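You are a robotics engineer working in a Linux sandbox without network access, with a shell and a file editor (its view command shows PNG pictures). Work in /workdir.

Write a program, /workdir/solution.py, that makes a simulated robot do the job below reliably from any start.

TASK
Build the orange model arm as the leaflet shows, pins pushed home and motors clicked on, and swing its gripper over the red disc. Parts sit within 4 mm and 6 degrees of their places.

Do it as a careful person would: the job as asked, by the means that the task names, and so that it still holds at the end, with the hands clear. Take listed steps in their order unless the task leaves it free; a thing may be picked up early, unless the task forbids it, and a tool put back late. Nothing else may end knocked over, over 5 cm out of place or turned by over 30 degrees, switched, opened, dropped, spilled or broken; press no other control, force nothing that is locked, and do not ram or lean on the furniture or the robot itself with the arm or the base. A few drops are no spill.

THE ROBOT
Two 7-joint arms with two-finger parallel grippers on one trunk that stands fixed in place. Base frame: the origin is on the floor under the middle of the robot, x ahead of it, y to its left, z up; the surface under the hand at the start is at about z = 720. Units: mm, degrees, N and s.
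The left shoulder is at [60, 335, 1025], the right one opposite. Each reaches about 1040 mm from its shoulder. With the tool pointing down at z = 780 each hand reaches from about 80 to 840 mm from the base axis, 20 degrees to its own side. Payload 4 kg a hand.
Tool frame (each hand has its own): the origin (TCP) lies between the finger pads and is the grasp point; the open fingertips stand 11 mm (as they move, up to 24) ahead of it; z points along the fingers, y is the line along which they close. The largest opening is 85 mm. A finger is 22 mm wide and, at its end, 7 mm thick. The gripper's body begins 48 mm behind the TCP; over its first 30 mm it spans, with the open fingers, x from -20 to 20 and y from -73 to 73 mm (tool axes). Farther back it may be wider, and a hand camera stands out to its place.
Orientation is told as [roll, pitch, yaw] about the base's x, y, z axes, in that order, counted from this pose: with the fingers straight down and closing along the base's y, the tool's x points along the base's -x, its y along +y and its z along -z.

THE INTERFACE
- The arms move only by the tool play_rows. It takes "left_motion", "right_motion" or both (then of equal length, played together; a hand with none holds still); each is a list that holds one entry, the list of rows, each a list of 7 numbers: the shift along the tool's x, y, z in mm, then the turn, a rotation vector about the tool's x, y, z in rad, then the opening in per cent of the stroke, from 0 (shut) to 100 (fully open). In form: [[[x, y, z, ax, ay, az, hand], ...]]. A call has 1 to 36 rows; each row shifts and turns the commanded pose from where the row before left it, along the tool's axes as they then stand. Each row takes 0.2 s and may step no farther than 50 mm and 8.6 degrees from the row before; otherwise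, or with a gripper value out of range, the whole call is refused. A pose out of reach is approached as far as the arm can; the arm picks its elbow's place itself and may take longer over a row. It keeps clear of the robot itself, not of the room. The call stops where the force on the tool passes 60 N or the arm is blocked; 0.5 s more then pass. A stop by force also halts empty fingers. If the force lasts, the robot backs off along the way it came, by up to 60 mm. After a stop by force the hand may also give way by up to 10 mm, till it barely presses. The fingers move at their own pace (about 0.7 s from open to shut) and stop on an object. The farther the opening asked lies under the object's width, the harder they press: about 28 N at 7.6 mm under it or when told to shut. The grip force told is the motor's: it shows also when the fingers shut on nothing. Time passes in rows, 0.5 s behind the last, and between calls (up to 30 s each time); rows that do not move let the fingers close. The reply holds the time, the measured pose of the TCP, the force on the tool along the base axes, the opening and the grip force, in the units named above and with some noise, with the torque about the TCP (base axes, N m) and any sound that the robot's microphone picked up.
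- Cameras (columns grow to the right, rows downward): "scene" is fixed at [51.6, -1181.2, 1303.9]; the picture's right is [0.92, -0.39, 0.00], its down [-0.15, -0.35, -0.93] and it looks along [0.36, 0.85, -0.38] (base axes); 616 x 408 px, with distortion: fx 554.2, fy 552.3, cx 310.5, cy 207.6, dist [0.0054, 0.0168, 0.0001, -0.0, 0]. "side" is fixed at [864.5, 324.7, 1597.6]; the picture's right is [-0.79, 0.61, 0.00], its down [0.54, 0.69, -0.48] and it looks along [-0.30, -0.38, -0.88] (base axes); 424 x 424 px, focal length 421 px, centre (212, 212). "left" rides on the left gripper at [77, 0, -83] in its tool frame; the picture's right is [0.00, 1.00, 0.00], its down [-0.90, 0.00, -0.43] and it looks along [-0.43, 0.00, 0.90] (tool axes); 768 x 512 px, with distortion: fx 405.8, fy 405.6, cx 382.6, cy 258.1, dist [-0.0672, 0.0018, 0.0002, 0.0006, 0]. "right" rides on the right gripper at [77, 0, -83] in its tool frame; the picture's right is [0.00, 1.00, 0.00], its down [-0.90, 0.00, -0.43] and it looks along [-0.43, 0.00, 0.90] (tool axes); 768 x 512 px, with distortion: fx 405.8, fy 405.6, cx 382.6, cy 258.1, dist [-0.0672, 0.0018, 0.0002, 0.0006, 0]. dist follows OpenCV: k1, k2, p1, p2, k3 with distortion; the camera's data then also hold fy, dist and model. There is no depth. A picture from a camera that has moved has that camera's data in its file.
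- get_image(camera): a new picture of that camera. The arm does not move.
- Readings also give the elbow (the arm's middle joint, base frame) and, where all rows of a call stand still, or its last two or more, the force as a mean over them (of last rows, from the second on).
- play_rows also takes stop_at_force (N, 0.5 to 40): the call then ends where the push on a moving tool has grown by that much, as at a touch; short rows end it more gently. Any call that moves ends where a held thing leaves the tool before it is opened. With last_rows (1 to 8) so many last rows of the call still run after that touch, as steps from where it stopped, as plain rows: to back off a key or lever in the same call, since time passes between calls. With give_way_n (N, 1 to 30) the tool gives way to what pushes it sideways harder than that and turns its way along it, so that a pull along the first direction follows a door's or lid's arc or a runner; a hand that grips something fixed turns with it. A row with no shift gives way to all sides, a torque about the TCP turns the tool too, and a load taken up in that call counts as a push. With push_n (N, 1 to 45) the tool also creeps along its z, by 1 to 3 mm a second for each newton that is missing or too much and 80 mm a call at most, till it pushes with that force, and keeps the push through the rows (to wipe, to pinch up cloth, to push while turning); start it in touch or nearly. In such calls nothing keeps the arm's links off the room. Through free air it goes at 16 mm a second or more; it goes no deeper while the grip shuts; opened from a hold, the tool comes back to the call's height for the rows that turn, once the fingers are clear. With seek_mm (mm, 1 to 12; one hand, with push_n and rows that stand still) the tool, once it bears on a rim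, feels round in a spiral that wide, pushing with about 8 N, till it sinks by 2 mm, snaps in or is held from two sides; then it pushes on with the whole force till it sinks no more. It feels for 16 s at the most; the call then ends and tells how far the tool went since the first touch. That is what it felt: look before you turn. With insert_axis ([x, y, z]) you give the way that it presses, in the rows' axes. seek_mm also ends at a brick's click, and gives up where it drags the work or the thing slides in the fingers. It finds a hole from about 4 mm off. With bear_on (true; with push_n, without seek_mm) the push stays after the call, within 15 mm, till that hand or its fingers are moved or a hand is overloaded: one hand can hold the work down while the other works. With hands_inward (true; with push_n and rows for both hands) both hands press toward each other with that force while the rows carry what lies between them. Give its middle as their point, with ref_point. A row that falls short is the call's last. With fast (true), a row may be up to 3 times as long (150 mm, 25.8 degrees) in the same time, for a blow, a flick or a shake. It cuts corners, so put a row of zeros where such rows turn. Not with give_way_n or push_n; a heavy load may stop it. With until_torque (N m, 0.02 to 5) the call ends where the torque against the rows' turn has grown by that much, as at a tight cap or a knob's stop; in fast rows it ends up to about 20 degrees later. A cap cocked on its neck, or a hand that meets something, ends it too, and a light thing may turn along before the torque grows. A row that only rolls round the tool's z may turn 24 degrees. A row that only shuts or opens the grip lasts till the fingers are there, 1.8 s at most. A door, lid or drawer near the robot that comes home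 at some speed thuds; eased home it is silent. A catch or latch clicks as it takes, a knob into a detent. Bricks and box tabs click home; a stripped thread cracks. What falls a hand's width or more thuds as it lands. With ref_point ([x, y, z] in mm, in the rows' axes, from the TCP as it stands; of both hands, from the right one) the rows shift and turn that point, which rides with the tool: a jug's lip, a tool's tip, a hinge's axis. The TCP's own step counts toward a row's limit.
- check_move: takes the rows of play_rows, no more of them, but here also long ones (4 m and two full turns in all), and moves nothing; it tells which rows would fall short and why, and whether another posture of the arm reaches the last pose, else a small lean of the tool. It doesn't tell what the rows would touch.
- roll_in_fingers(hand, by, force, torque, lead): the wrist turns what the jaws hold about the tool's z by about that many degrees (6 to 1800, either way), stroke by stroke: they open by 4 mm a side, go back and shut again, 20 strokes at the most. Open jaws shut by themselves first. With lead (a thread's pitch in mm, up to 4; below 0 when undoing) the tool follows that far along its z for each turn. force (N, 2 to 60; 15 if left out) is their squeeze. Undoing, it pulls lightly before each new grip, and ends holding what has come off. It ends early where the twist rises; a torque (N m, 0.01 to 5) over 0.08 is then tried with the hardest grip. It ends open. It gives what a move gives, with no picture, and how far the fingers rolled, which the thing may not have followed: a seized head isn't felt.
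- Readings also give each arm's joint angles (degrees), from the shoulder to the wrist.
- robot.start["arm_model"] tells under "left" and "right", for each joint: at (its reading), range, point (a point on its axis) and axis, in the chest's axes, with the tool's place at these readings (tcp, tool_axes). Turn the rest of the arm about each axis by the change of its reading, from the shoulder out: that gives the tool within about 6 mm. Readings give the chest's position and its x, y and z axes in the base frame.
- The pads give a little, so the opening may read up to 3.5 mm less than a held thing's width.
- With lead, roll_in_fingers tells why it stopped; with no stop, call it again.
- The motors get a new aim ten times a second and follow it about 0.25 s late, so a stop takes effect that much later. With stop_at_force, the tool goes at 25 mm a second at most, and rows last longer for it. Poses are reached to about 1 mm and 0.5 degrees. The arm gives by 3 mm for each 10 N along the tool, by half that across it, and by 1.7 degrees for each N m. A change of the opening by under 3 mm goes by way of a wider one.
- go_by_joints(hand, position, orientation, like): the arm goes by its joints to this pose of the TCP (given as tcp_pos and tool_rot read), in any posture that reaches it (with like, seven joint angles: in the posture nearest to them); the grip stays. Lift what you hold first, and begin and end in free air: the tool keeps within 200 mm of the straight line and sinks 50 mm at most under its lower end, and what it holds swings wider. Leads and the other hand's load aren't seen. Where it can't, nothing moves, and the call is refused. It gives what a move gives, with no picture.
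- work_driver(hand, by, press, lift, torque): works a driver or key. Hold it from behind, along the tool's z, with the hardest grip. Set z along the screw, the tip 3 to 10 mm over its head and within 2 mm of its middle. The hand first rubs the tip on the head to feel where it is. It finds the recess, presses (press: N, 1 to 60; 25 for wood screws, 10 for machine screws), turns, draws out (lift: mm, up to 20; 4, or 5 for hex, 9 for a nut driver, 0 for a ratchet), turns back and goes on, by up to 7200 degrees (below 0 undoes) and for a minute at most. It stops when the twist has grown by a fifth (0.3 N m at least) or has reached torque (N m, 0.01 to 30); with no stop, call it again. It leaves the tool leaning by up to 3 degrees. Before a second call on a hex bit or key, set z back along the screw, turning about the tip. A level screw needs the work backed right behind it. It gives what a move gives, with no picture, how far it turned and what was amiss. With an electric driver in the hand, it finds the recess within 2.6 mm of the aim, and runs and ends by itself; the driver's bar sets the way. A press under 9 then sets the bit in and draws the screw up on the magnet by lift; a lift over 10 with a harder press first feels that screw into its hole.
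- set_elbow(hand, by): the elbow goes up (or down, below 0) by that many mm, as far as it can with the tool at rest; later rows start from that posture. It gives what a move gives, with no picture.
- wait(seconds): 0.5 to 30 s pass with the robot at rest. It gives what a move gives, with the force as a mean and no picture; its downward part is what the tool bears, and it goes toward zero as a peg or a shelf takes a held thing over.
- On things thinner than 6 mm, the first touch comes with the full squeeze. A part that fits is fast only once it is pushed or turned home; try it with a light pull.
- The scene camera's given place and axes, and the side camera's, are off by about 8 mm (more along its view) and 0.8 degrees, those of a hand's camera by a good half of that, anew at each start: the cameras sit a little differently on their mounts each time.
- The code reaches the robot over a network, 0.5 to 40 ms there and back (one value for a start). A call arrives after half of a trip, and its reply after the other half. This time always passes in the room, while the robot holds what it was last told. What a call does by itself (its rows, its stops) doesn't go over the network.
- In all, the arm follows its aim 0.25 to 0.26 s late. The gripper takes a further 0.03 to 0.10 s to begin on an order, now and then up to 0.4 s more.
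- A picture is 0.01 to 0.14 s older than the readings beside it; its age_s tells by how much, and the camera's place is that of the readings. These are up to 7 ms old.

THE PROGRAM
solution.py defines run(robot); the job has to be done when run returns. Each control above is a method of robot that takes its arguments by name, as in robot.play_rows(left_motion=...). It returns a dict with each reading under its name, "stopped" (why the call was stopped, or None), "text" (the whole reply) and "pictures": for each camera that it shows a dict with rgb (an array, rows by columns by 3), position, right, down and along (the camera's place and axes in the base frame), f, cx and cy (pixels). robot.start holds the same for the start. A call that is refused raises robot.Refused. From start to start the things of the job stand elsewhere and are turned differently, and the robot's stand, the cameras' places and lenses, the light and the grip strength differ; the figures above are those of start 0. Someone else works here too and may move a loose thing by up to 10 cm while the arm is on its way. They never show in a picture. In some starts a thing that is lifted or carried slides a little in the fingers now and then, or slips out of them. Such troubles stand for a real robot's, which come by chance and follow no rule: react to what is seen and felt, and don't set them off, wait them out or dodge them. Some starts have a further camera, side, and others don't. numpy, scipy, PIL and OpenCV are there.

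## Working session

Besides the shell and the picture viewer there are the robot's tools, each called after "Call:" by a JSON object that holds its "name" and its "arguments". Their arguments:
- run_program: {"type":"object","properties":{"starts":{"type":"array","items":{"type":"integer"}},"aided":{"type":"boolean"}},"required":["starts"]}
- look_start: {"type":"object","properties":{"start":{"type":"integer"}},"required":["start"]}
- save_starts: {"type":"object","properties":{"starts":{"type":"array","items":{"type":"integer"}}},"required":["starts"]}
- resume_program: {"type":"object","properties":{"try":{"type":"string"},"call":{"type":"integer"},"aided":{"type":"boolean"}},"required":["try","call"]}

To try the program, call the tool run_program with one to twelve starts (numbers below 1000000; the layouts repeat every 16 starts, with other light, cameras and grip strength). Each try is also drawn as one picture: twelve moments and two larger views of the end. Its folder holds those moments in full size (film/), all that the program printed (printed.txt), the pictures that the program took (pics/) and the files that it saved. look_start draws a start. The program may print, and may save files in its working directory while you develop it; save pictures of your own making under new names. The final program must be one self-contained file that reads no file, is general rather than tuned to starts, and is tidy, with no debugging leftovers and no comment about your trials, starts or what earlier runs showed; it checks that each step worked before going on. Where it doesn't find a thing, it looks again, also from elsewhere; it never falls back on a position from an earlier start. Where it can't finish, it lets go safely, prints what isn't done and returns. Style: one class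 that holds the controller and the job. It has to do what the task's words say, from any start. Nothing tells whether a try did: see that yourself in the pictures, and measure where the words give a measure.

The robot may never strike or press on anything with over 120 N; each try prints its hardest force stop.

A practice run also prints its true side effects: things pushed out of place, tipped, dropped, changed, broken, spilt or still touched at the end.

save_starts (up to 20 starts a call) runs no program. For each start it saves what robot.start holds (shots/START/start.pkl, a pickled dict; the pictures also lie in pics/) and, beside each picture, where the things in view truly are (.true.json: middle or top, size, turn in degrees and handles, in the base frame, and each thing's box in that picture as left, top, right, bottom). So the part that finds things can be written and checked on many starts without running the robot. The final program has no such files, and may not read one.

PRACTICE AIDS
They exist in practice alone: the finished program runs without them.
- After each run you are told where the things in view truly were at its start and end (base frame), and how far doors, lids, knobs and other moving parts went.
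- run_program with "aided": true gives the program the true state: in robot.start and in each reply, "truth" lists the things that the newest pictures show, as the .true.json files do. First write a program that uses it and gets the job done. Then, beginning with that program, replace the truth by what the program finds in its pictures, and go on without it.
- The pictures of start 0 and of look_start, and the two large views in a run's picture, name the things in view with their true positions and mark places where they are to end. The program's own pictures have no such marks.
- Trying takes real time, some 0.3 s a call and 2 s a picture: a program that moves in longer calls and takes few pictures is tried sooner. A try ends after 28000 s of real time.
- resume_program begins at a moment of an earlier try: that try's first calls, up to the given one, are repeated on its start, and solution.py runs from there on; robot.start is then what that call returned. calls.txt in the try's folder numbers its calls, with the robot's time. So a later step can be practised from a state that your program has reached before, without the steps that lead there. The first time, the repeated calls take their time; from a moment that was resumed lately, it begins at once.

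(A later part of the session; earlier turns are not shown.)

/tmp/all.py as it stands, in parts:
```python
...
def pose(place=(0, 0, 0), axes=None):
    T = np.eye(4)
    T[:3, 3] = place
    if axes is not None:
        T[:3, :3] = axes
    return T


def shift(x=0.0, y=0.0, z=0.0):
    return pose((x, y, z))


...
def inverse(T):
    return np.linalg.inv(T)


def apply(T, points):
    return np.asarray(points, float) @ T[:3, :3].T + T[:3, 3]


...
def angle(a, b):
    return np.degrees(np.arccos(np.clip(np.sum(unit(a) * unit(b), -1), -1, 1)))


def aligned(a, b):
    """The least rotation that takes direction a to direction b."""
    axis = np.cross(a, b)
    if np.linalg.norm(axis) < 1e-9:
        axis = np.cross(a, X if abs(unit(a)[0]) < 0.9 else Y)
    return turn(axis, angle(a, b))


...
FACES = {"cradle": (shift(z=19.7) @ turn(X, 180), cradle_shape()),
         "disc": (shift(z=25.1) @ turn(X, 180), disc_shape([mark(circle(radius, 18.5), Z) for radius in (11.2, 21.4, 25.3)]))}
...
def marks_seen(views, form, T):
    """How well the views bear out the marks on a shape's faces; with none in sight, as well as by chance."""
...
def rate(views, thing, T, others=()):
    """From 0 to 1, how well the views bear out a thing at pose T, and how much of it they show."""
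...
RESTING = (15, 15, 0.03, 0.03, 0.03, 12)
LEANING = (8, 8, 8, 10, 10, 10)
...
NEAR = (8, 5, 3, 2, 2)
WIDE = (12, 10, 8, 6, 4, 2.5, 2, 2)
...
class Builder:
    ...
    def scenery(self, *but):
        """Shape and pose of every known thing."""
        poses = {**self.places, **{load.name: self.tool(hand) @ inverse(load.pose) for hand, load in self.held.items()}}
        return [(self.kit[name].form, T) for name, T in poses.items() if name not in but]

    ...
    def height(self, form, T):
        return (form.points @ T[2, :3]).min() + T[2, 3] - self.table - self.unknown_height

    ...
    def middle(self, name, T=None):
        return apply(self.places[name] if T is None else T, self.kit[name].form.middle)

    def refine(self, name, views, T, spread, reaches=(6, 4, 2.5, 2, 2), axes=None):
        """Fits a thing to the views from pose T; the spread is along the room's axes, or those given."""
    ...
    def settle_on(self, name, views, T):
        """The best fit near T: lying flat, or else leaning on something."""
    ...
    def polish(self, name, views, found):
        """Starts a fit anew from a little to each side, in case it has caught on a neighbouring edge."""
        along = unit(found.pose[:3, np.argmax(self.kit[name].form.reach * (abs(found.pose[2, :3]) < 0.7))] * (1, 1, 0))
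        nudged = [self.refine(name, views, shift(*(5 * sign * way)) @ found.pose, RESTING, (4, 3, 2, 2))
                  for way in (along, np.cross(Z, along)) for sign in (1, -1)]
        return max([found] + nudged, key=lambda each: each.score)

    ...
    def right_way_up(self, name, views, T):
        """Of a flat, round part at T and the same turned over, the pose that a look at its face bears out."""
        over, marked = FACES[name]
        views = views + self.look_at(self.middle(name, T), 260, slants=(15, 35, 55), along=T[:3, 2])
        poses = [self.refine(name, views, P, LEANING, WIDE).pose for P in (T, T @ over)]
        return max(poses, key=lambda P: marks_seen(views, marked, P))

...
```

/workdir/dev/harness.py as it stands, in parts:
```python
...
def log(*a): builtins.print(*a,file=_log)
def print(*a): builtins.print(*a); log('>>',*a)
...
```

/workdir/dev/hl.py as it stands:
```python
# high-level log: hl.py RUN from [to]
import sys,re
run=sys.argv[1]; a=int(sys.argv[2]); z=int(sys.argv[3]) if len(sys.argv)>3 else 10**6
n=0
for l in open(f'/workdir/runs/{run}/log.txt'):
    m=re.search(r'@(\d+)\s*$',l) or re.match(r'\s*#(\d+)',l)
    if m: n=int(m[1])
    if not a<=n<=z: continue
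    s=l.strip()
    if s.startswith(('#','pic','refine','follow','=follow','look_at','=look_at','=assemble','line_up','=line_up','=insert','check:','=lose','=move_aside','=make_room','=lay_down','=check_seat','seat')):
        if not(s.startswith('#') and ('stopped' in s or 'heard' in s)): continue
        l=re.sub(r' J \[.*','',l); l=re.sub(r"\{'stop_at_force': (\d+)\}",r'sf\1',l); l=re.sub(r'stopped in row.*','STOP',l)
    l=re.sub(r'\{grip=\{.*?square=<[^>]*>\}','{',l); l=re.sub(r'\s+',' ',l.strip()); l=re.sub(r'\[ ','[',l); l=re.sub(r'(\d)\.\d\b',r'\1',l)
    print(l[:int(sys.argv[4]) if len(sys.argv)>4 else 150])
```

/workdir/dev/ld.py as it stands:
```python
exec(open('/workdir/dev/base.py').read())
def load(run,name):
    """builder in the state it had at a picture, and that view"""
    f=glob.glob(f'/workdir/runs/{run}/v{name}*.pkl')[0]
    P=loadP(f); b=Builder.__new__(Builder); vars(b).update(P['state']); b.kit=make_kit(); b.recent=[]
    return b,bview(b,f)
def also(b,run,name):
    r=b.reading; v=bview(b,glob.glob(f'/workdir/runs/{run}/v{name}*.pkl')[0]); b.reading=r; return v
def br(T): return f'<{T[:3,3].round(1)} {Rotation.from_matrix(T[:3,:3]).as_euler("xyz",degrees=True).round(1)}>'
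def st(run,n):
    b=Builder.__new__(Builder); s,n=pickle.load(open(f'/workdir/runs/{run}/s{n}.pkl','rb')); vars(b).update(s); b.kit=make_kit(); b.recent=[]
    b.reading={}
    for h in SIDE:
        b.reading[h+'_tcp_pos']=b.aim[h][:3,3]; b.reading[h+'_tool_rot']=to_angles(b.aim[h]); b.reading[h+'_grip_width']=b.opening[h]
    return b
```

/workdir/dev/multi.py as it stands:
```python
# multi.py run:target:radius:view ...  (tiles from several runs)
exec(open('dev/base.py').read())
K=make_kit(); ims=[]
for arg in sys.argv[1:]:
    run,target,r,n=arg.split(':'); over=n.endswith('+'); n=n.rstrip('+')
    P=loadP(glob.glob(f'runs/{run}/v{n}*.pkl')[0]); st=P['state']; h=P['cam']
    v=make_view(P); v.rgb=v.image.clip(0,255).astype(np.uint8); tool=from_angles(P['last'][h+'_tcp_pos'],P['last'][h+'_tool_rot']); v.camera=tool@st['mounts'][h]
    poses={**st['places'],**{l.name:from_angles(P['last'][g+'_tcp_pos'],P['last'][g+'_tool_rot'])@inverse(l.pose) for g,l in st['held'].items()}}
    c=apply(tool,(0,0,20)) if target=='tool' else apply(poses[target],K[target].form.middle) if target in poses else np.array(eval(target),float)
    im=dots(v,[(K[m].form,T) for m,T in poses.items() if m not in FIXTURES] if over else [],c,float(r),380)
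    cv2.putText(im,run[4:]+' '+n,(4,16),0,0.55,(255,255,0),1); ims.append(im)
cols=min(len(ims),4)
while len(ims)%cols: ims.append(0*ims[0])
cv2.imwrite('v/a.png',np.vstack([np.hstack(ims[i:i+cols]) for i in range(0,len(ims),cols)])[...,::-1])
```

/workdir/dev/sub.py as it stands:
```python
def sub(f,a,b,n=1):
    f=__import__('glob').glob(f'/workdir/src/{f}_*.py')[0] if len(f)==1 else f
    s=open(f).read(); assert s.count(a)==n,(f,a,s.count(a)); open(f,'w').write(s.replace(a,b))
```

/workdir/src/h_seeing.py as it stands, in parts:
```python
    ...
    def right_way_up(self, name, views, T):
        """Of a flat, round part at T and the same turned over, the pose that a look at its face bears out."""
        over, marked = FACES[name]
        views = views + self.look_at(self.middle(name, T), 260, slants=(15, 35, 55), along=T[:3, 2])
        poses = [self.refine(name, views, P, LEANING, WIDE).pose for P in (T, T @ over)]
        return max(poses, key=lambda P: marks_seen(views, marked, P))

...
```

```bash
cd /workdir && awk '/slipped/,/insert\( disc/' runs/027_start64/log.txt | grep -v '#' | sed 's/{grip=.*square=<[^>]*>}//' | cut -c1-170 | head -90
```

```text
>> The disc slipped out of the fingers.
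  =insert None cpu 0.1
=assemble None cpu 2.2
assemble( disc ) @192
  find( disc ) @192
    look_at( [ 576.5 -136.9  720.1] 380 [] ) @192
       pic v196r
    =look_at [v196r] cpu 0.9
     refine disc 0.09 1.00 <[ 577.8 -135.4  804.8] [ -0.    1.6 -89.5]> d [0.4 1.4 1.6] [-0.3  1.3 -0.1]
     refine disc 0.10 1.00 <[ 576.  -133.6  809.3] [  0.7  -0.9 -89.5]> d [-1.5 -0.4  0.1] [ 0.4 -1.3 -0. ]
    recognise( disc [v196r] ) = {pose=<[ 476.2 -366.   738.6] [180.    0.  179.5]> score=0.75 share=1.00} cpu 3.4
    look_at( [ 476.2 -366.   729.4] 270.19 [v196r] ) @196
       pic v199r
    =look_at [v199r] cpu 0.5
    recognise( disc [v196r v199r] ) = {pose=<[ 478.8 -364.9  738.4] [-179.5   -2.6  177.4]> score=0.71 share=1.35} cpu 5.2
    right_way_up( disc [v196r v199r] <[ 479.7 -364.4  739.9] [-179.3   -2.5 -179.8]> ) @199
      look_at( [ 479.3 -364.5  730.7] 260 ) @199
         pic v202r
      =look_at [v202r] cpu 0.3
       refine disc 0.78 1.66 <[ 479.9 -364.4  740. ] [-178.9   -2.8  179.2]> d [-0.2 -0.  -0.1] [0.4 0.3 0.9]
       refine disc 0.76 1.71 <[ 479.1 -365.8  714.8] [  12.6    0.1 -179.9]> d [-0.5  1.1 -0. ] [11.8  2.5 -0.4]
    =right_way_up <[ 479.1 -365.8  714.8] [  12.6    0.1 -179.9]> cpu 0.8
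  =find None cpu 11.6
=assemble None cpu 11.6
assemble( disc ) @202
  inspect( [1 1 0.03 1 1 3] ) @202
    look_at( [576.  -59.7 795.1] 300 [] ) @202
       pic v205r
    =look_at [v205r] cpu 0.3
    look_at( [576.  -59.7 795.1] 300 [v205r] ) @205
       pic v208r
    =look_at [v208r] cpu 0.7
    look_at( [576.  -59.7 795.1] 300 [v205r v208r] ) @208
       pic v215l
    =look_at [v215l] cpu 1.4
    follow( pedestal [1 1 0.03 1 1 3] ) @215
       refine pedestal 0.92 0.96 <[576.3  10.6 730.1] [  0.1  -0.3 -90.5]> d [0. 0. 0.] [ 0.  -0.4 -0.5]
    =follow 0.92 cpu 0.3
    follow( post [1 1 0.03 1 1 3] ) @215
       refine post 0.79 1.25 <[ 576.4 -134.7  730.1] [  0.2  -0.1 -90.2]> d [-0.   0.3 -0. ] [-0.1 -0.2 -0.2]
    =follow 0.79 cpu 0.6
    follow( turret [1 1 0.03 1 1 3] ) @215
       refine turret 0.88 1.88 <[576.5  10.8 753.9] [   0.    -0.  -116.2]> d [-0.   0.1  0. ] [-0.2  0.4  1. ]
    =follow 0.88 cpu 1.0
    follow( cradle [1 1 0.03 1 1 3] ) @215
       refine cradle 0.87 2.00 <[ 576.4 -134.8  790.1] [  0.1   0.2 -89.3]> d [ 0.  -0.4  0. ] [-0.1  0.1  0.3]
    =follow 0.87 cpu 0.6
    follow( black motor [1 1 0.03 1 1 3] ) @215
       refine black motor 0.68 1.39 <[590.7  39.3 777.9] [   0.1   -0.4 -116.1]> d [0.1 0.  0. ] [-0.   0.  -0.3]
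    =follow 0.68 cpu 0.4
  =inspect None cpu 5.3
=assemble None cpu 5.3
assemble( disc ) @215
  plan( disc <[ 576.4 -134.8  803.2] [  0.1   0.2 -89.3]> ) = {hand=right pick= pose=<[ 478.3 -363.5  747.6] [176.7  -2.8  75.6]> opening=78 hover=70.00 cost=0.02 twin=<[
  take( right disc  pose=<[ 478.3 -363.5  747.6] [176.7  -2.8  75.6]> opening=78 hover=70.00 cost=0.02 twin=<[0. 0. 0.] [ 0.  0. 75.]>} ) @215
     pic v222r
     refine disc 0.52 1.00 <[ 480.3 -366.5  723.6] [  12.6    0.1 -177. ]> d [-1.2  0.7 -0.2] [-0.   0.6  2.8]
     pic v230r
    follow_load( right [v230r] ) @230
       refine disc 0.55 0.98 <[ 481.5 -367.6  744.2] [   3.1  -11.1 -102.1]> d [ 1.1 -0.2 -5.5] [-0.2  0.9  0. ]
       refine disc 0.64 1.00 <[ 479.2 -382.   730.3] [   5.5  -58.6 -106.3]> d [ 0.1 -0.4  3.3] [-0.3  1.4  0.3]
       refine disc 0.58 1.00 <[ 479.6 -382.7  737. ] [  35.5  -83.6 -136.2]> d [-1.   0.5 -1.6] [ 0.6 -0.6 -0.4]
       refine disc 0.57 1.00 <[ 482.3 -370.3  727.9] [   3.5    5.9 -101. ]> d [-2.6  0.2  0.5] [0.1 0.  0.1]
       refine disc 0.57 1.00 <[ 480.  -379.2  722.8] [   2.9  -20.  -102.6]> d [ 1.3 -0.6  1.4] [-0.6 -2.   0.1]
       refine disc 0.53 1.00 <[ 480.9 -379.5  722.3] [   3.6   14.6 -100.2]> d [ 1.5  0.3 -0.8] [0.1 2.7 0.4]
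    =follow_load 0.64 cpu 1.5
  =take True cpu 2.2
  insert( disc right  pose=<[ 590.2 -158.1  841.6] [179.  -61.8 121.3]> opening=78 hover=70.00 cost=3.11 twin=<[0. 0. 0.] [ 0.  0. 30.]>} ) @230
```

```bash
cd /workdir && python3 dev/multi.py "027_start64:(479,-365,730):45:196" "027_start64:(479,-365,730):45:199" "027_start64:(479,-365,730):45:202" "027_start64:(479,-365,730):45:222" "027_start64:tool:55:230" "027_start64:tool:55:230+"; python3 dev/hl.py 027_start64 230 330 150 | head -50
```

```text
=take True cpu 2
insert( disc right { pose=<[590 -158 841] [179. -61 121]> opening=78 hover=70.00 cost=3.11 twin=<[0. 0. 0.] [0. 0. 30.]>} ) @230
assemble( disc ) @233
insert( disc right { pose=<[586 -171 855] [-178 -78 104]> opening=78 hover=70.00 cost=5.08 twin=<[0. 0. 0.] [0. 0. 15.]>} ) @233
push_in( disc right <[587. -171 856] [-175 -78 101]> [-0. 0. -1.] ) @241
=push_in -1.76 cpu 0
check_seat( disc ) @246
lose( disc ) @253
assemble( disc ) @253
find( disc ) @253
recognise( disc [v256r] ) = {pose=<[592 -272 720] [-0. -0. 13]> score=0.79 share=1.00} cpu 0
recognise( disc [v256r v259r] ) = {pose=<[590 -272 738] [180. 0. 177]> score=0.90 share=1.41} cpu 2
right_way_up( disc [v256r v259r] <[590 -272 738] [180. 0. 177]> ) @259
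=right_way_up <[590 -272 739] [-179 0 177]> cpu 1
=find None cpu 5
assemble( disc ) @262
plan_passing( disc left ) = {hand=left pick={ pose=<[586 -269 744] [-179 -15 -47]> opening=78 hover=70.00 cost=7.63 twin=<[0. 0. 0.] [0. 0. -135.]>} t
plan_passing( disc right ) = {hand=right pick={ pose=<[594 -275 745. ] [-180. 14 -32]> opening=78 hover=70.00 cost=3.43 twin=<[0. 0. 0.] [0. 0. -150.]
plan( disc <[576 -134 803] [-0 0 -88]> ) = {hand=right pick={ pose=<[594 -275 745. ] [-180. 14 -32]> opening=78 hover=70.00 cost=3.43 twin=<[0. 0. 0.]
take( right disc { pose=<[594 -275 745. ] [-180. 14 -32]> opening=78 hover=70.00 cost=3.43 twin=<[0. 0. 0.] [0. 0. -150.]>} ) @262
=take True cpu 1
plan_passing( disc right ) = {hand=right pick={ cost=0} taken={pose=<[4 -7 20] [180. -45. 120.]> width=58 cost=0.00 spares=[20 13 7] square=<[4 -7 20]
pass_over( right {hand=right pick={ cost=0} taken={pose=<[4 -7 20] [180. -45. 120.]> width=58 cost=0.00 spares=[20 13 7] square=<[4 -7 20] [180. -45. 
=pass_over True cpu 4
assemble( disc ) @293
insert( disc left { pose=<[576 -126 824] [179 -44 -88]> opening=78 hover=70.00 cost=2.69 twin=<[0. 0. 0.] [0. 0. -120.]>} ) @293
push_in( disc left <[576 -126 825] [-179 -43. -88]> [-0. 0. -1.] ) @301
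=push_in 0.31 cpu 0
check_seat( disc ) @306
assemble( lower arm ) @306
plan_passing( lower arm left ) = None cpu 0
plan_passing( lower arm right ) = {hand=right pick={ pose=<[827 139 748] [-180. 43 -127]> opening=51.10 hover=70.00 cost=4.72 twin=<[0. 0. 0.] [0. 0. 
plan( lower arm <[577 13 847] [0. -0. -116]> ) = {hand=right pick={ pose=<[827 139 748] [-180. 43 -127]> opening=51.10 hover=70.00 cost=4.72 twin=<[0.
take( right lower arm { pose=<[827 139 748] [-180. 43 -127]> opening=51.10 hover=70.00 cost=4.72 twin=<[0. 0. 0.] [0. 0. 0.]>} ) @306
=take True cpu 2
plan_passing( lower arm right ) = {hand=right pick={ cost=0} taken={pose=<[-6. 0. 36.] [180. 0. 0.]> width=27.60 cost=0.00 spares=[20 13 7] square=<[-
pass_over( right {hand=right pick={ cost=0} taken={pose=<[-6. 0. 36.] [180. 0. 0.]> width=27.60 cost=0.00 spares=[20 13 7] square=<[-6. 0. 36.] [180. 
```

View /workdir/v/a.png

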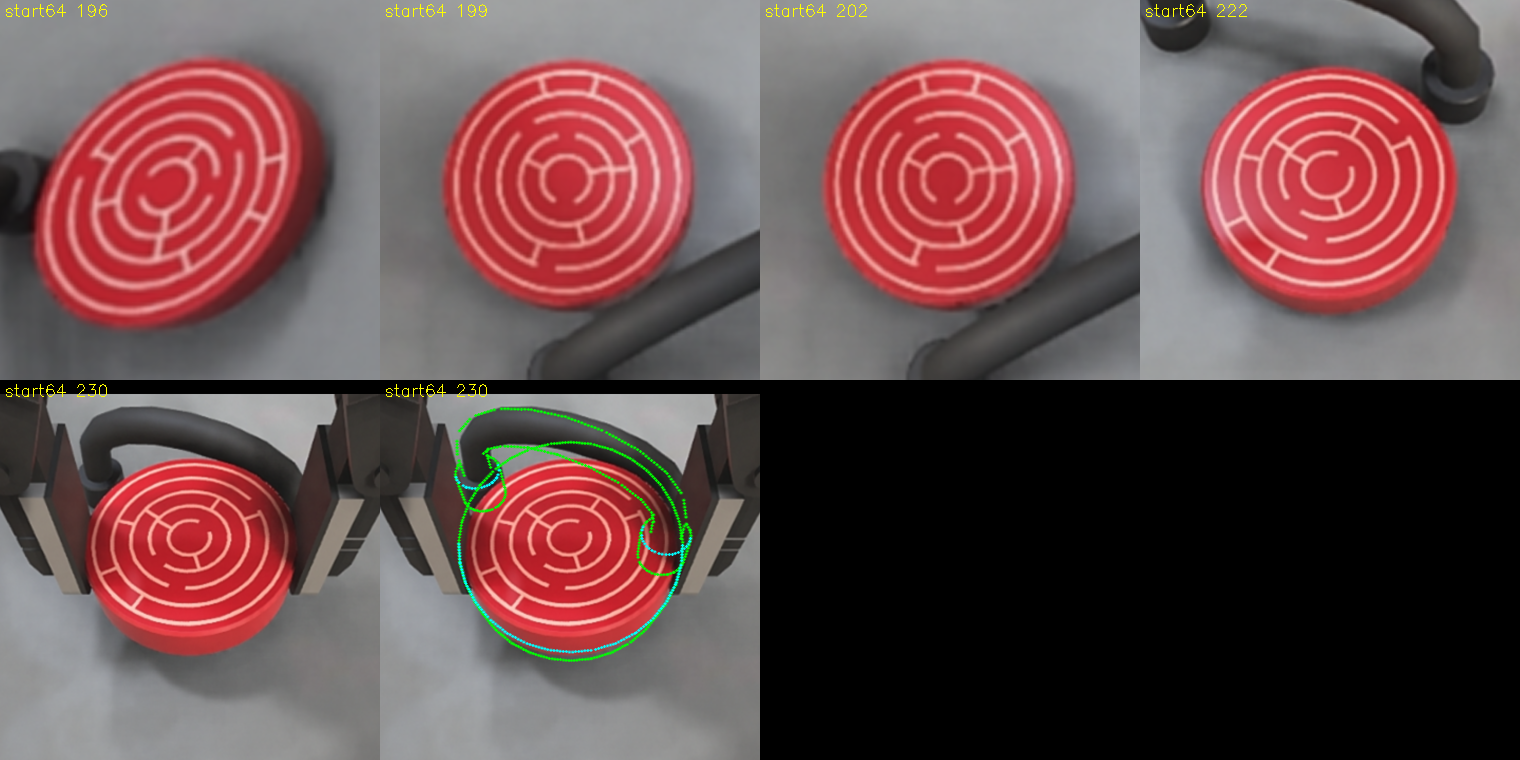

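```bash
cd /workdir && cat > dev/t48.py <<'E'
__name__='x'
exec(open('dev/ld.py').read())
import re
def tilt(th,T): return min(angle((T@tw)[2,:3],r[2,:3]) for r in th.rests for tw in th.twins)
for d in sorted(glob.glob('runs/02[4-8]_*')):
    if not os.path.exists(d+'/log.txt'): continue
    txt=open(d+'/log.txt').read(); run=d[5:]
    for m in re.finditer(r' right_way_up\( (\w+) \[(.*?)\] <\[(.*?)\] \[(.*?)\]> \) @\d+\n(.*?)=right_way_up <\[(.*?)\] \[(.*?)\]>',txt,re.S):
        name=m[1]; ids=re.findall(r'v(\d+)[lr]',m[2])+re.findall(r'pic v(\d+)[lr]',m[5])
        mk=lambda p,r: pose(np.array(p.split(),float),Rotation.from_euler('xyz',np.array(r.split(),float),degrees=True).as_matrix())
        T,old=mk(m[3],m[4]),mk(m[6],m[7]); b,v=load(run,ids[-1]); V=[also(b,run,k) for k in ids]; th=b.kit[name]
        over,marked=FACES[name]
        low=lambda P: apply(P,th.form.points)[:,2].min()
        Q=T@over; Q=shift(z=low(T)-low(Q))@Q
        F=[b.settle_on(name,V,P) for P in (T,Q)]; M=[marks_seen(V,marked,f.pose) for f in F]
        k=int(np.argmax(M))
        print(run,name,f'in tilt {tilt(th,T):.0f} z{T[2,2]:.1f} low {low(T)-b.table:.0f} | old z{old[2,2]:.1f} tilt {tilt(th,old):.0f} s {rate(V,th,old,b.scenery(name))[0]:.2f} | new z{F[k].pose[2,2]:.1f} tilt {tilt(th,F[k].pose):.0f} s {F[k].score:.2f} ({F[1-k].score:.2f}) marks {M[k]:.2f} ({M[1-k]:.2f})','' if F[k].pose[:3,2]@old[:3,2]>0 else 'DIFF',flush=True)
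E
python3 dev/t48.py
```

```text
024_start1 cradle in tilt 0 z1.0 low -0 | old z1.0 tilt 8 s 0.80 | new z1.0 tilt 0 s 0.93 (0.84) marks 0.93 (0.03) 
024_start11 cradle in tilt 0 z1.0 low -0 | old z1.0 tilt 7 s 0.69 | new z1.0 tilt 0 s 0.87 (0.78) marks 0.88 (0.03) 
024_start12 cradle in tilt 0 z1.0 low -0 | old z1.0 tilt 0 s 0.93 | new z1.0 tilt 0 s 0.91 (0.83) marks 0.84 (0.03) 
024_start13 cradle in tilt 0 z1.0 low 0 | old z1.0 tilt 9 s 0.69 | new z1.0 tilt 0 s 0.88 (0.81) marks 0.75 (0.03) 
024_start2 cradle in tilt 0 z1.0 low 0 | old z1.0 tilt 11 s 0.72 | new z1.0 tilt 0 s 0.87 (0.83) marks 0.65 (0.09) 
024_start4 disc in tilt 0 z-1.0 low 0 | old z1.0 tilt 9 s 0.82 | new z1.0 tilt 0 s 0.60 (0.66) marks 0.62 (0.25) 
024_start6 disc in tilt 0 z-1.0 low -0 | old z-1.0 tilt 1 s 0.86 | new z-1.0 tilt 0 s 0.86 (0.53) marks 0.25 (0.09) 
024_start7 disc in tilt 0 z1.0 low 0 | old z1.0 tilt 4 s 0.75 | new z1.0 tilt 0 s 0.92 (0.70) marks 0.92 (0.25) 
024_start9 cradle in tilt 0 z1.0 low 0 | old z1.0 tilt 1 s 0.87 | new z1.0 tilt 0 s 0.87 (0.76) marks 0.92 (0.04) 
025_start48 disc in tilt 0 z-1.0 low -0 | old z-1.0 tilt 1 s 0.88 | new z-1.0 tilt 0 s 0.87 (0.38) marks 0.25 (0.11) 
025_start50 cradle in tilt 0 z1.0 low -0 | old z-1.0 tilt 0 s 0.91 | new z-1.0 tilt 0 s 0.88 (0.70) marks 0.80 (0.07) 
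025_start50 disc in tilt 0 z1.0 low -0 | old z1.0 tilt 9 s 0.72 | new z1.0 tilt 0 s 0.95 (0.76) marks 0.91 (0.25) 
025_start51 cradle in tilt 0 z1.0 low -0 | old z1.0 tilt 9 s 0.65 | new z1.0 tilt 0 s 0.82 (0.75) marks 0.77 (0.04) 
025_start53 disc in tilt 0 z1.0 low 0 | old z1.0 tilt 5 s 0.77 | new z1.0 tilt 0 s 0.85 (0.68) marks 0.85 (0.25) 
025_start53 disc in tilt 0 z-1.0 low 0 | old z-1.0 tilt 1 s 0.92 | new z-1.0 tilt 0 s 0.92 (0.48) marks 0.25 (0.17) 
025_start53 cradle in tilt 0 z1.0 low 0 | old z1.0 tilt 1 s 0.90 | new z1.0 tilt 0 s 0.90 (0.79) marks 0.83 (0.03) 
025_start54 cradle in tilt 3 z1.0 low 7 | old z1.0 tilt 12 s 0.58 | new z1.0 tilt 3 s 0.55 (0.80) marks 0.65 (0.03) 
025_start54 cradle in tilt 10 z1.0 low 9 | old z1.0 tilt 14 s 0.58 | new z1.0 tilt 10 s 0.58 (0.80) marks 0.53 (0.03) 
025_start54 cradle in tilt 0 z-1.0 low 10 | old z-1.0 tilt 0 s 0.87 | new z-1.0 tilt 0 s 0.87 (0.65) marks 0.75 (0.01) 
025_start54 disc in tilt 0 z-1.0 low 0 | old z1.0 tilt 10 s 0.76 | new z1.0 tilt 10 s 0.76 (0.73) marks 0.47 (0.25) 
025_start54 disc in tilt 0 z1.0 low 0 | old z1.0 tilt 3 s 0.83 | new z1.0 tilt 0 s 0.81 (0.68) marks 0.82 (0.25) 
025_start55 cradle in tilt 0 z-0.0 low -0 | old z0.0 tilt 3 s 0.83 | new z0.0 tilt 0 s 0.85 (0.77) marks 0.71 (0.11) 
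025_start55 disc in tilt 0 z-1.0 low 0 | old z-1.0 tilt 1 s 0.91 | new z-1.0 tilt 0 s 0.91 (0.50) marks 0.25 (0.07) 
025_start58 cradle in tilt 0 z-1.0 low -0 | old z-1.0 tilt 0 s 0.90 | new z-1.0 tilt 0 s 0.89 (0.66) marks 0.77 (0.01) 
025_start58 disc in tilt 0 z1.0 low -0 | old z1.0 tilt 6 s 0.65 | new z1.0 tilt 0 s 0.85 (0.66) marks 0.72 (0.25) 
025_start58 disc in tilt 0 z1.0 low -0 | old z1.0 tilt 2 s 0.84 | new z1.0 tilt 0 s 0.87 (0.60) marks 0.75 (0.25) 
025_start58 disc in tilt 0 z1.0 low -0 | old z1.0 tilt 12 s 0.79 | new z1.0 tilt 0 s 0.90 (0.74) marks 0.86 (0.25) 
025_start58 disc in tilt 6 z1.0 low -3 | old z1.0 tilt 9 s 0.70 | new z1.0 tilt 6 s 0.85 (0.69) marks 0.81 (0.25) 
025_start60 cradle in tilt 14 z1.0 low -2 | old z1.0 tilt 13 s 0.91 | new z1.0 tilt 14 s 0.91 (0.81) marks 0.96 (0.04) 
025_start60 disc in tilt 0 z1.0 low -0 | old z1.0 tilt 4 s 0.77 | new z1.0 tilt 0 s 0.77 (0.64) marks 0.80 (0.25) 
025_start60 disc in tilt 0 z1.0 low -0 | old z1.0 tilt 7 s 0.71 | new z1.0 tilt 0 s 0.77 (0.67) marks 0.80 (0.25) 
025_start60 disc in tilt 0 z1.0 low -0 | old z1.0 tilt 5 s 0.73 | new z1.0 tilt 0 s 0.79 (0.70) marks 0.81 (0.25) 
025_start62 disc in tilt 0 z1.0 low 0 | old z1.0 tilt 10 s 0.67 | new z1.0 tilt 0 s 0.93 (0.80) marks 0.91 (0.25) 
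025_start62 disc in tilt 0 z1.0 low 0 | old z1.0 tilt 9 s 0.77 | new z1.0 tilt 0 s 0.97 (0.74) marks 0.93 (0.25) 
025_start63 cradle in tilt 0 z-0.0 low -0 | old z0.0 tilt 3 s 0.78 | new z0.0 tilt 0 s 0.81 (0.79) marks 0.71 (0.07) 
027_start64 disc in tilt 3 z-1.0 low 0 | old z1.0 tilt 13 s 0.76 | new z1.0 tilt 3 s 0.93 (0.80) marks 0.92 (0.25) 
027_start64 disc in tilt 0 z-1.0 low -0 | old z-1.0 tilt 0 s 0.88 | new z-1.0 tilt 0 s 0.88 (0.37) marks 0.25 (0.13) 
027_start79 cradle in tilt 0 z1.0 low 10 | old z1.0 tilt 1 s 0.91 | new z1.0 tilt 0 s 0.87 (0.79) marks 0.82 (0.04) 
028_start80 cradle in tilt 0 z1.0 low 0 | old z1.0 tilt 8 s 0.77 | new z1.0 tilt 0 s 0.89 (0.78) marks 0.82 (0.04) 
028_start80 cradle in tilt 0 z1.0 low 0 | old z1.0 tilt 1 s 0.94 | new z1.0 tilt 0 s 0.94 (0.84) marks 0.93 (0.03) 
028_start81 cradle in tilt 0 z-1.0 low -0 | old z-1.0 tilt 1 s 0.90 | new z-1.0 tilt 0 s 0.90 (0.66) marks 0.73 (0.02) 
028_start81 disc in tilt 13 z1.0 low -3 | old z-1.0 tilt 13 s 0.81 | new z-1.0 tilt 13 s 0.81 (0.91) marks 0.25 (0.05) 
028_start84 cradle in tilt 0 z-1.0 low 0 | old z-1.0 tilt 13 s 0.69 | new z-1.0 tilt 0 s 0.84 (0.70) marks 0.83 (0.15) 
028_start85 cradle in tilt 0 z-0.0 low -0 | old z-0.0 tilt 1 s 0.76 | new z-0.0 tilt 0 s 0.74 (0.66) marks 0.61 (0.07) 
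028_start87 cradle in tilt 0 z1.0 low 0 | old z1.0 tilt 1 s 0.92 | new z1.0 tilt 0 s 0.91 (0.81) marks 0.90 (0.03) 
028_start87 disc in tilt 0 z-1.0 low 0 | old z-1.0 tilt 1 s 0.92 | new z-1.0 tilt 0 s 0.90 (0.65) marks 0.25 (0.07) 
028_start90 cradle in tilt 0 z1.0 low 0 | old z1.0 tilt 1 s 0.86 | new z1.0 tilt 0 s 0.84 (0.77) marks 0.84 (0.05) 
028_start91 cradle in tilt 0 z-0.0 low 0 | old z0.0 tilt 5 s 0.73 | new z-0.0 tilt 0 s 0.73 (0.59) marks 0.55 (0.08) 
028_start91 disc in tilt 0 z-1.0 low -0 | old z-1.0 tilt 1 s 0.80 | new z-1.0 tilt 0 s 0.77 (0.40) marks 0.25 (0.11) 
```

```bash
cd /workdir && python3 - <<'E'
exec(open('dev/sub.py').read())
sub('h','''        poses = [self.refine(name, views, P, LEANING, WIDE).pose for P in (T, T @ over)]
        return max(poses, key=lambda P: marks_seen(views, marked, P))''','''        sunk = [apply(P, marked.points)[:, 2].min() for P in (T, T @ over)]
        poses = [self.settle_on(name, views, P).pose for P in (T, shift(z=sunk[0] - sunk[1]) @ T @ over)]
        return max(poses, key=lambda P: marks_seen(views, marked, P))''')
E
for r in 024_start4 025_start54 028_start81; do grep -A3 ' right_way_up(' runs/$r/log.txt | grep 'right_way_up\|pic' | cut -c1-150; done
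```

```text
    right_way_up( disc [v281r v284r] <[ 423.4 -202.4  738.3] [-180.    -0.  -167.8]> ) @284
         pic v287r
    right_way_up( cradle [v189r v192r] <[ 593.1 -104.6  728.1] [ 0.3 -3.1 -1.1]> ) @192
         pic v195r
    right_way_up( cradle [v218r v221r] <[ 595.7 -106.4  733. ] [-3.3 -9.6 -4.4]> ) @221
         pic v224r
    right_way_up( cradle [v260r v264r] <[574.5 -25.3 749.7] [ 180.     0.  -177.6]> ) @264
         pic v267r
    right_way_up( disc [v355r v358r] <[ 664.6 -166.6  738.5] [ 180.     0.  -176.9]> ) @358
         pic v361r
    right_way_up( disc [v384r v387r] <[ 665.3 -166.7  720. ] [-0.  -0.   2.4]> ) @387
         pic v390r
    right_way_up( cradle [v170r v173r] <[ 658.6 -477.   739.3] [-180.     0.   176.7]> ) @173
         pic v176r
    right_way_up( disc [v276r v279r] <[ 665.6 -250.2  720.4] [12.6  0.1 -0.2]> ) @279
```

```bash
cd /workdir && python3 dev/multi.py "024_start4:(425,-203,730):50:281" "024_start4:(425,-203,730):50:287" "025_start54:(594,-105,742):50:189" "025_start54:(594,-105,742):50:195" "025_start54:(664,-167,730):50:355" "025_start54:(664,-167,730):50:361" "028_start81:(666,-252,732):50:276" "028_start81:(666,-252,732):50:282"
```

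```text
Traceback (most recent call last):
  File "/workdir/dev/multi.py", line 6, in <module>
    P=loadP(glob.glob(f'runs/{run}/v{n}*.pkl')[0]); st=P['state']; h=P['cam']
            ~~~~~~~~~~~~~~~~~~~~~~~~~~~~~~~~~~^^^
IndexError: list index out of range
```

View /workdir/v/a.png

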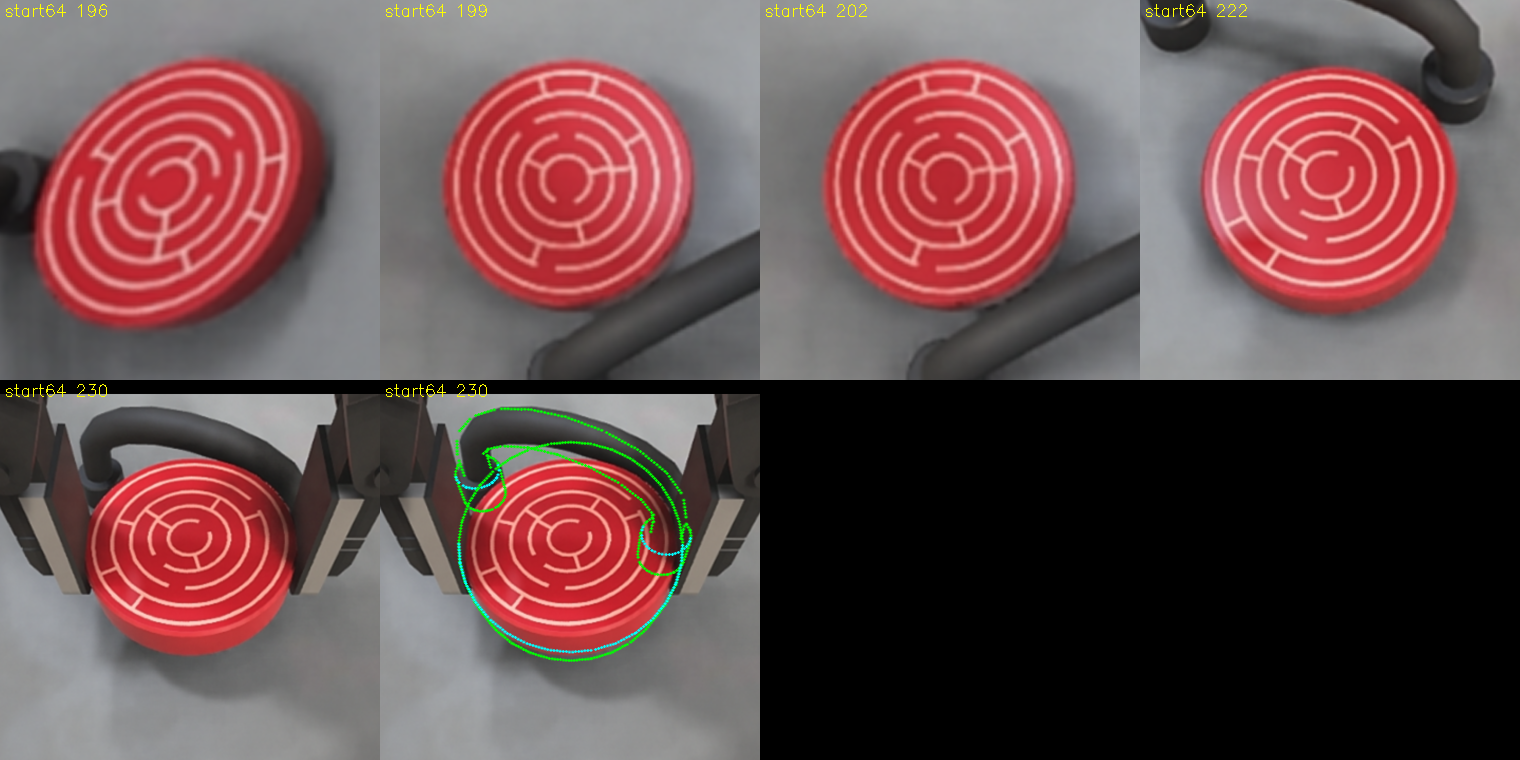

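```bash
cd /workdir && python3 dev/multi.py "024_start4:(425,-203,730):50:281" "024_start4:(425,-203,730):50:287" "025_start54:(594,-105,742):50:189" "025_start54:(594,-105,742):50:195" "025_start54:(664,-167,730):50:355" "025_start54:(664,-167,730):50:361" "028_start81:(666,-252,732):50:276" "028_start81:(666,-252,732):50:279"
```

```text
(no output)
```

View /workdir/v/a.png

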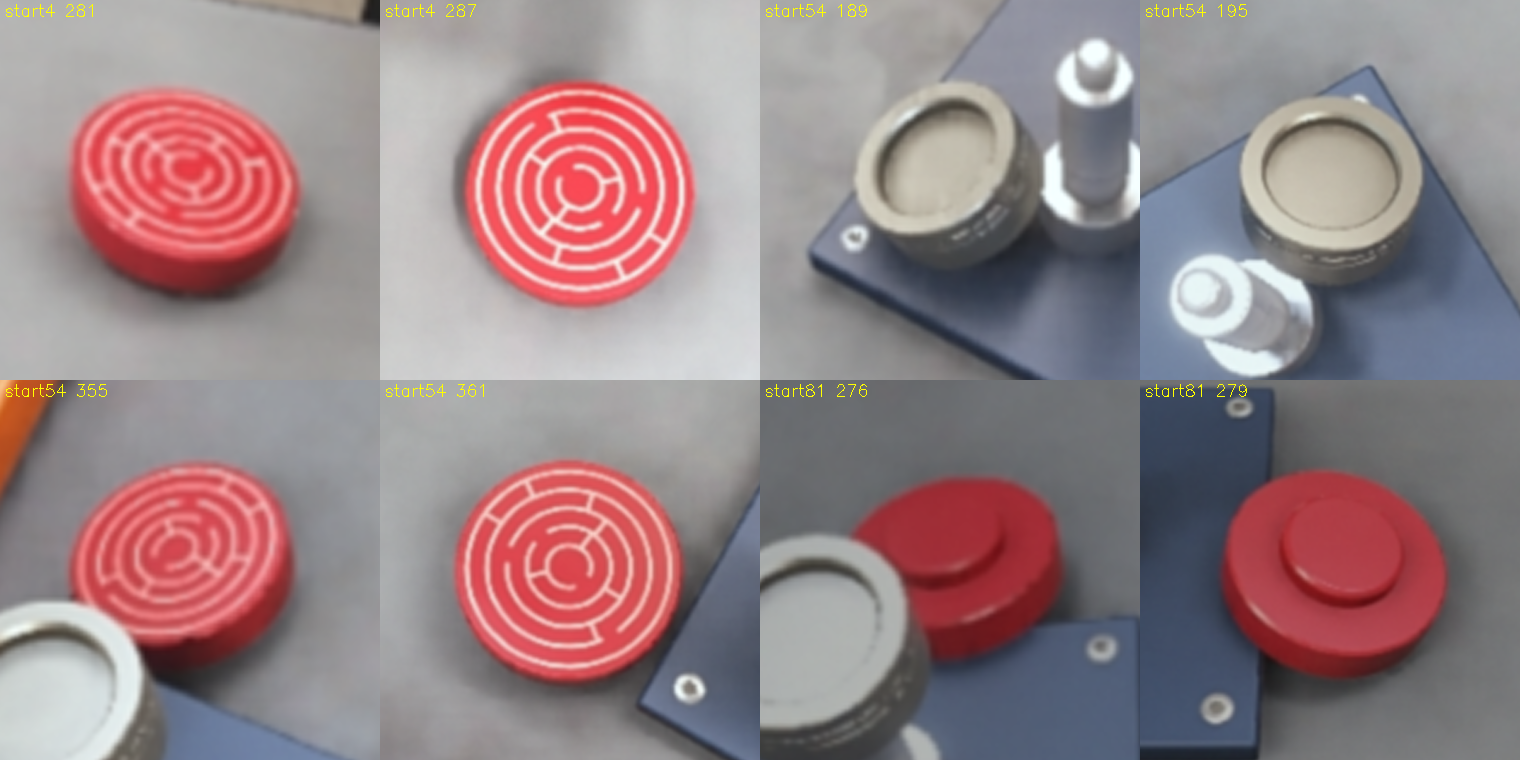

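```bash
cd /workdir && cat > dev/t49.py <<'E'
__name__='x'
exec(open('dev/ld.py').read())
import re
def tilt(th,T): return min(angle((T@tw)[2,:3],r[2,:3]) for r in th.rests for tw in th.twins)
for run in ['024_start4','025_start54','025_start58','025_start60','027_start64','028_start81']:
    d='runs/'+run; txt=open(d+'/log.txt').read()
    for m in re.finditer(r' right_way_up\( (\w+) \[(.*?)\] <\[(.*?)\] \[(.*?)\]> \) @\d+\n(.*?)=right_way_up <\[(.*?)\] \[(.*?)\]>',txt,re.S):
        name=m[1]; ids=re.findall(r'v(\d+)[lr]',m[2])+re.findall(r'pic v(\d+)[lr]',m[5])
        mk=lambda p,r: pose(np.array(p.split(),float),Rotation.from_euler('xyz',np.array(r.split(),float),degrees=True).as_matrix())
        T=mk(m[3],m[4]); b,v=load(run,ids[-1]); V=[also(b,run,k) for k in ids]; th=b.kit[name]
        over,marked=FACES[name]
        low=lambda P: apply(P,th.form.points)[:,2].min()
        Q=T@over; Q=shift(z=low(T)-low(Q))@Q
        F=[b.settle_on(name,V,P) for P in (T,Q)]
        G=[b.polish(name,V,SimpleNamespace(pose=P,score=0)) for P in (T,Q)]
        H=[]
        for P in (T,Q):
            up=Z*np.sign(P[2,2]); 
            if abs(P[2,2])<0.9: H.append(b.refine(name,V,P,RESTING,NEAR)); continue
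            c=pose(b.middle(name,P)); Pf=c@aligned(P[:3,2],up)@inverse(c)@P
            Pf=shift(z=b.table+10*(low(T)-b.table>5)-low(Pf))@Pf
            H.append(b.polish(name,V,b.refine(name,V,Pf,RESTING,NEAR)))
        s=lambda L:' '.join(f'{f.score:.2f}/{tilt(th,f.pose):.0f}/m{marks_seen(V,marked,f.pose):.2f}' for f in L)
        print(run,name,ids[-1],'settle',s(F),'| polish',s(G),'| flat',s(H),flush=True)
E
python3 dev/t49.py
```

```text
024_start4 disc 287 settle 0.66/0/m0.25 0.60/0/m0.62 | polish 0.57/0/m0.25 0.56/0/m0.65 | flat 0.69/0/m0.25 0.60/0/m0.62
025_start54 cradle 195 settle 0.55/3/m0.65 0.80/22/m0.03 | polish 0.50/3/m0.54 0.36/3/m0.05 | flat 0.49/0/m0.56 0.42/0/m0.04
025_start54 cradle 224 settle 0.58/10/m0.53 0.80/22/m0.03 | polish 0.39/10/m0.53 0.36/10/m0.04 | flat 0.52/0/m0.51 0.45/0/m0.04
025_start54 cradle 267 settle 0.87/0/m0.75 0.65/0/m0.01 | polish 0.87/0/m0.76 0.26/0/m0.23 | flat 0.87/0/m0.76 0.65/0/m0.01
025_start54 disc 361 settle 0.73/0/m0.25 0.76/10/m0.47 | polish 0.56/0/m0.25 0.61/0/m0.62 | flat 0.72/0/m0.25 0.64/0/m0.68
025_start54 disc 390 settle 0.81/0/m0.82 0.68/9/m0.25 | polish 0.47/0/m0.60 0.51/0/m0.25 | flat 0.81/0/m0.82 0.62/0/m0.25
025_start58 cradle 238 settle 0.89/0/m0.77 0.66/0/m0.01 | polish 0.88/0/m0.76 0.28/0/m0.24 | flat 0.89/0/m0.78 0.66/0/m0.01
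025_start58 disc 248 settle 0.85/0/m0.72 0.66/0/m0.25 | polish 0.49/0/m0.58 0.60/0/m0.25 | flat 0.83/0/m0.73 0.67/0/m0.25
025_start58 disc 339 settle 0.87/0/m0.75 0.60/0/m0.25 | polish 0.43/0/m0.59 0.54/0/m0.25 | flat 0.86/0/m0.76 0.60/0/m0.25
025_start58 disc 363 settle 0.90/0/m0.86 0.74/0/m0.25 | polish 0.52/0/m0.69 0.58/0/m0.25 | flat 0.90/0/m0.87 0.74/0/m0.25
025_start58 disc 387 settle 0.85/6/m0.81 0.69/6/m0.25 | polish 0.51/6/m0.67 0.63/6/m0.25 | flat 0.89/0/m0.86 0.72/0/m0.25
025_start60 cradle 143 settle 0.91/14/m0.96 0.81/14/m0.04 | polish 0.37/14/m0.43 0.36/14/m0.12 | flat 0.59/0/m0.82 0.43/0/m0.03
025_start60 disc 236 settle 0.77/0/m0.80 0.64/0/m0.25 | polish 0.52/0/m0.55 0.49/0/m0.25 | flat 0.77/0/m0.80 0.63/0/m0.25
025_start60 disc 265 settle 0.77/0/m0.80 0.67/0/m0.25 | polish 0.55/0/m0.59 0.52/0/m0.25 | flat 0.77/0/m0.80 0.67/0/m0.25
025_start60 disc 280 settle 0.79/0/m0.81 0.70/0/m0.25 | polish 0.57/0/m0.58 0.53/0/m0.25 | flat 0.80/0/m0.81 0.69/0/m0.25
027_start64 disc 202 settle 0.80/3/m0.25 0.93/3/m0.92 | polish 0.51/3/m0.25 0.49/3/m0.55 | flat 0.72/0/m0.25 0.95/0/m0.92
027_start64 disc 262 settle 0.88/0/m0.25 0.37/0/m0.13 | polish 0.90/0/m0.25 0.45/0/m0.10 | flat 0.89/0/m0.25 0.45/0/m0.10
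028_start81 cradle 176 settle 0.90/0/m0.73 0.66/0/m0.02 | polish 0.33/0/m0.30 0.28/0/m0.22 | flat 0.89/0/m0.73 0.66/0/m0.02
028_start81 disc 283 settle 0.91/13/m0.05 0.81/13/m0.25 | polish 0.92/13/m0.05 0.56/13/m0.25 | flat 0.63/0/m0.11 0.41/0/m0.25
```

```bash
cd /workdir && python3 - <<'E'
exec(open('dev/sub.py').read())
sub('h','''        sunk = [apply(P, marked.points)[:, 2].min() for P in (T, T @ over)]
        poses = [self.settle_on(name, views, P).pose for P in (T, shift(z=sunk[0] - sunk[1]) @ T @ over)]
        return max(poses, key=lambda P: marks_seen(views, marked, P))''','''        fits = []
        for _ in range(4):
            fits.append(self.settle_on(name, views, T))
            T = fits[-1].pose
            T = shift(z=self.height(marked, T) - self.height(marked, T @ over)) @ T @ over
        return max(fits, key=lambda found: marks_seen(views, marked, found.pose) + found.score / 3).pose''')
E
cat > dev/t48.py <<'E'
__name__='x'
exec(open('dev/ld.py').read())
import re
def tilt(th,T): return min(angle((T@tw)[2,:3],r[2,:3]) for r in th.rests for tw in th.twins)
out=[]
for d in sorted(glob.glob('runs/02[4-8]_*')):
    if not os.path.exists(d+'/log.txt'): continue
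    txt=open(d+'/log.txt').read(); run=d[5:]
    for m in re.finditer(r' right_way_up\( (\w+) \[(.*?)\] <\[(.*?)\] \[(.*?)\]> \) @\d+\n(.*?)=right_way_up <\[(.*?)\] \[(.*?)\]>',txt,re.S):
        name=m[1]; ids=re.findall(r'v(\d+)[lr]',m[2])+re.findall(r'pic v(\d+)[lr]',m[5])
        mk=lambda p,r: pose(np.array(p.split(),float),Rotation.from_euler('xyz',np.array(r.split(),float),degrees=True).as_matrix())
        T,old=mk(m[3],m[4]),mk(m[6],m[7]); b,v=load(run,ids[-1]); V=[also(b,run,k) for k in ids]; th=b.kit[name]
        b.look_at=lambda *a,**k: V[-1:]
        P=b.right_way_up(name,V[:-1],T)
        out.append(f'{run[1:3]}/{run[9:]} {name[0]} t{tilt(th,P):.0f} {rate(V,th,P,b.scenery(name))[0]:.2f}'+('' if P[:3,2]@old[:3,2]>0 else ' DIFF'))
print(' | '.join(out))
E
python3 dev/t48.py
```

```text
24/1 c t0 0.93 | 24/11 c t0 0.88 | 24/12 c t0 0.91 | 24/13 c t0 0.87 | 24/2 c t0 0.87 | 24/4 d t0 0.60 | 24/6 d t0 0.87 | 24/7 d t0 0.92 | 24/9 c t0 0.87 | 25/48 d t0 0.88 | 25/50 c t0 0.89 | 25/50 d t0 0.95 | 25/51 c t0 0.82 | 25/53 d t0 0.85 | 25/53 d t0 0.92 | 25/53 c t0 0.90 | 25/54 c t22 0.83 | 25/54 c t10 0.58 | 25/54 c t0 0.87 | 25/54 d t11 0.78 | 25/54 d t3 0.84 | 25/55 c t0 0.85 | 25/55 d t0 0.92 | 25/58 c t0 0.89 | 25/58 d t0 0.85 | 25/58 d t0 0.87 | 25/58 d t0 0.90 | 25/58 d t4 0.87 | 25/60 c t14 0.91 | 25/60 d t0 0.77 | 25/60 d t0 0.77 | 25/60 d t0 0.80 | 25/62 d t0 0.93 | 25/62 d t0 0.97 | 25/63 c t0 0.81 | 27/64 d t3 0.93 | 27/64 d t0 0.88 | 27/79 c t0 0.88 | 28/80 c t0 0.89 | 28/80 c t0 0.94 | 28/81 c t0 0.89 | 28/81 d t13 0.82 | 28/84 c t0 0.84 | 28/85 c t0 0.74 | 28/87 c t0 0.91 | 28/87 d t0 0.90 | 28/90 c t0 0.85 | 28/91 c t0 0.73 | 28/91 d t0 0.78
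```

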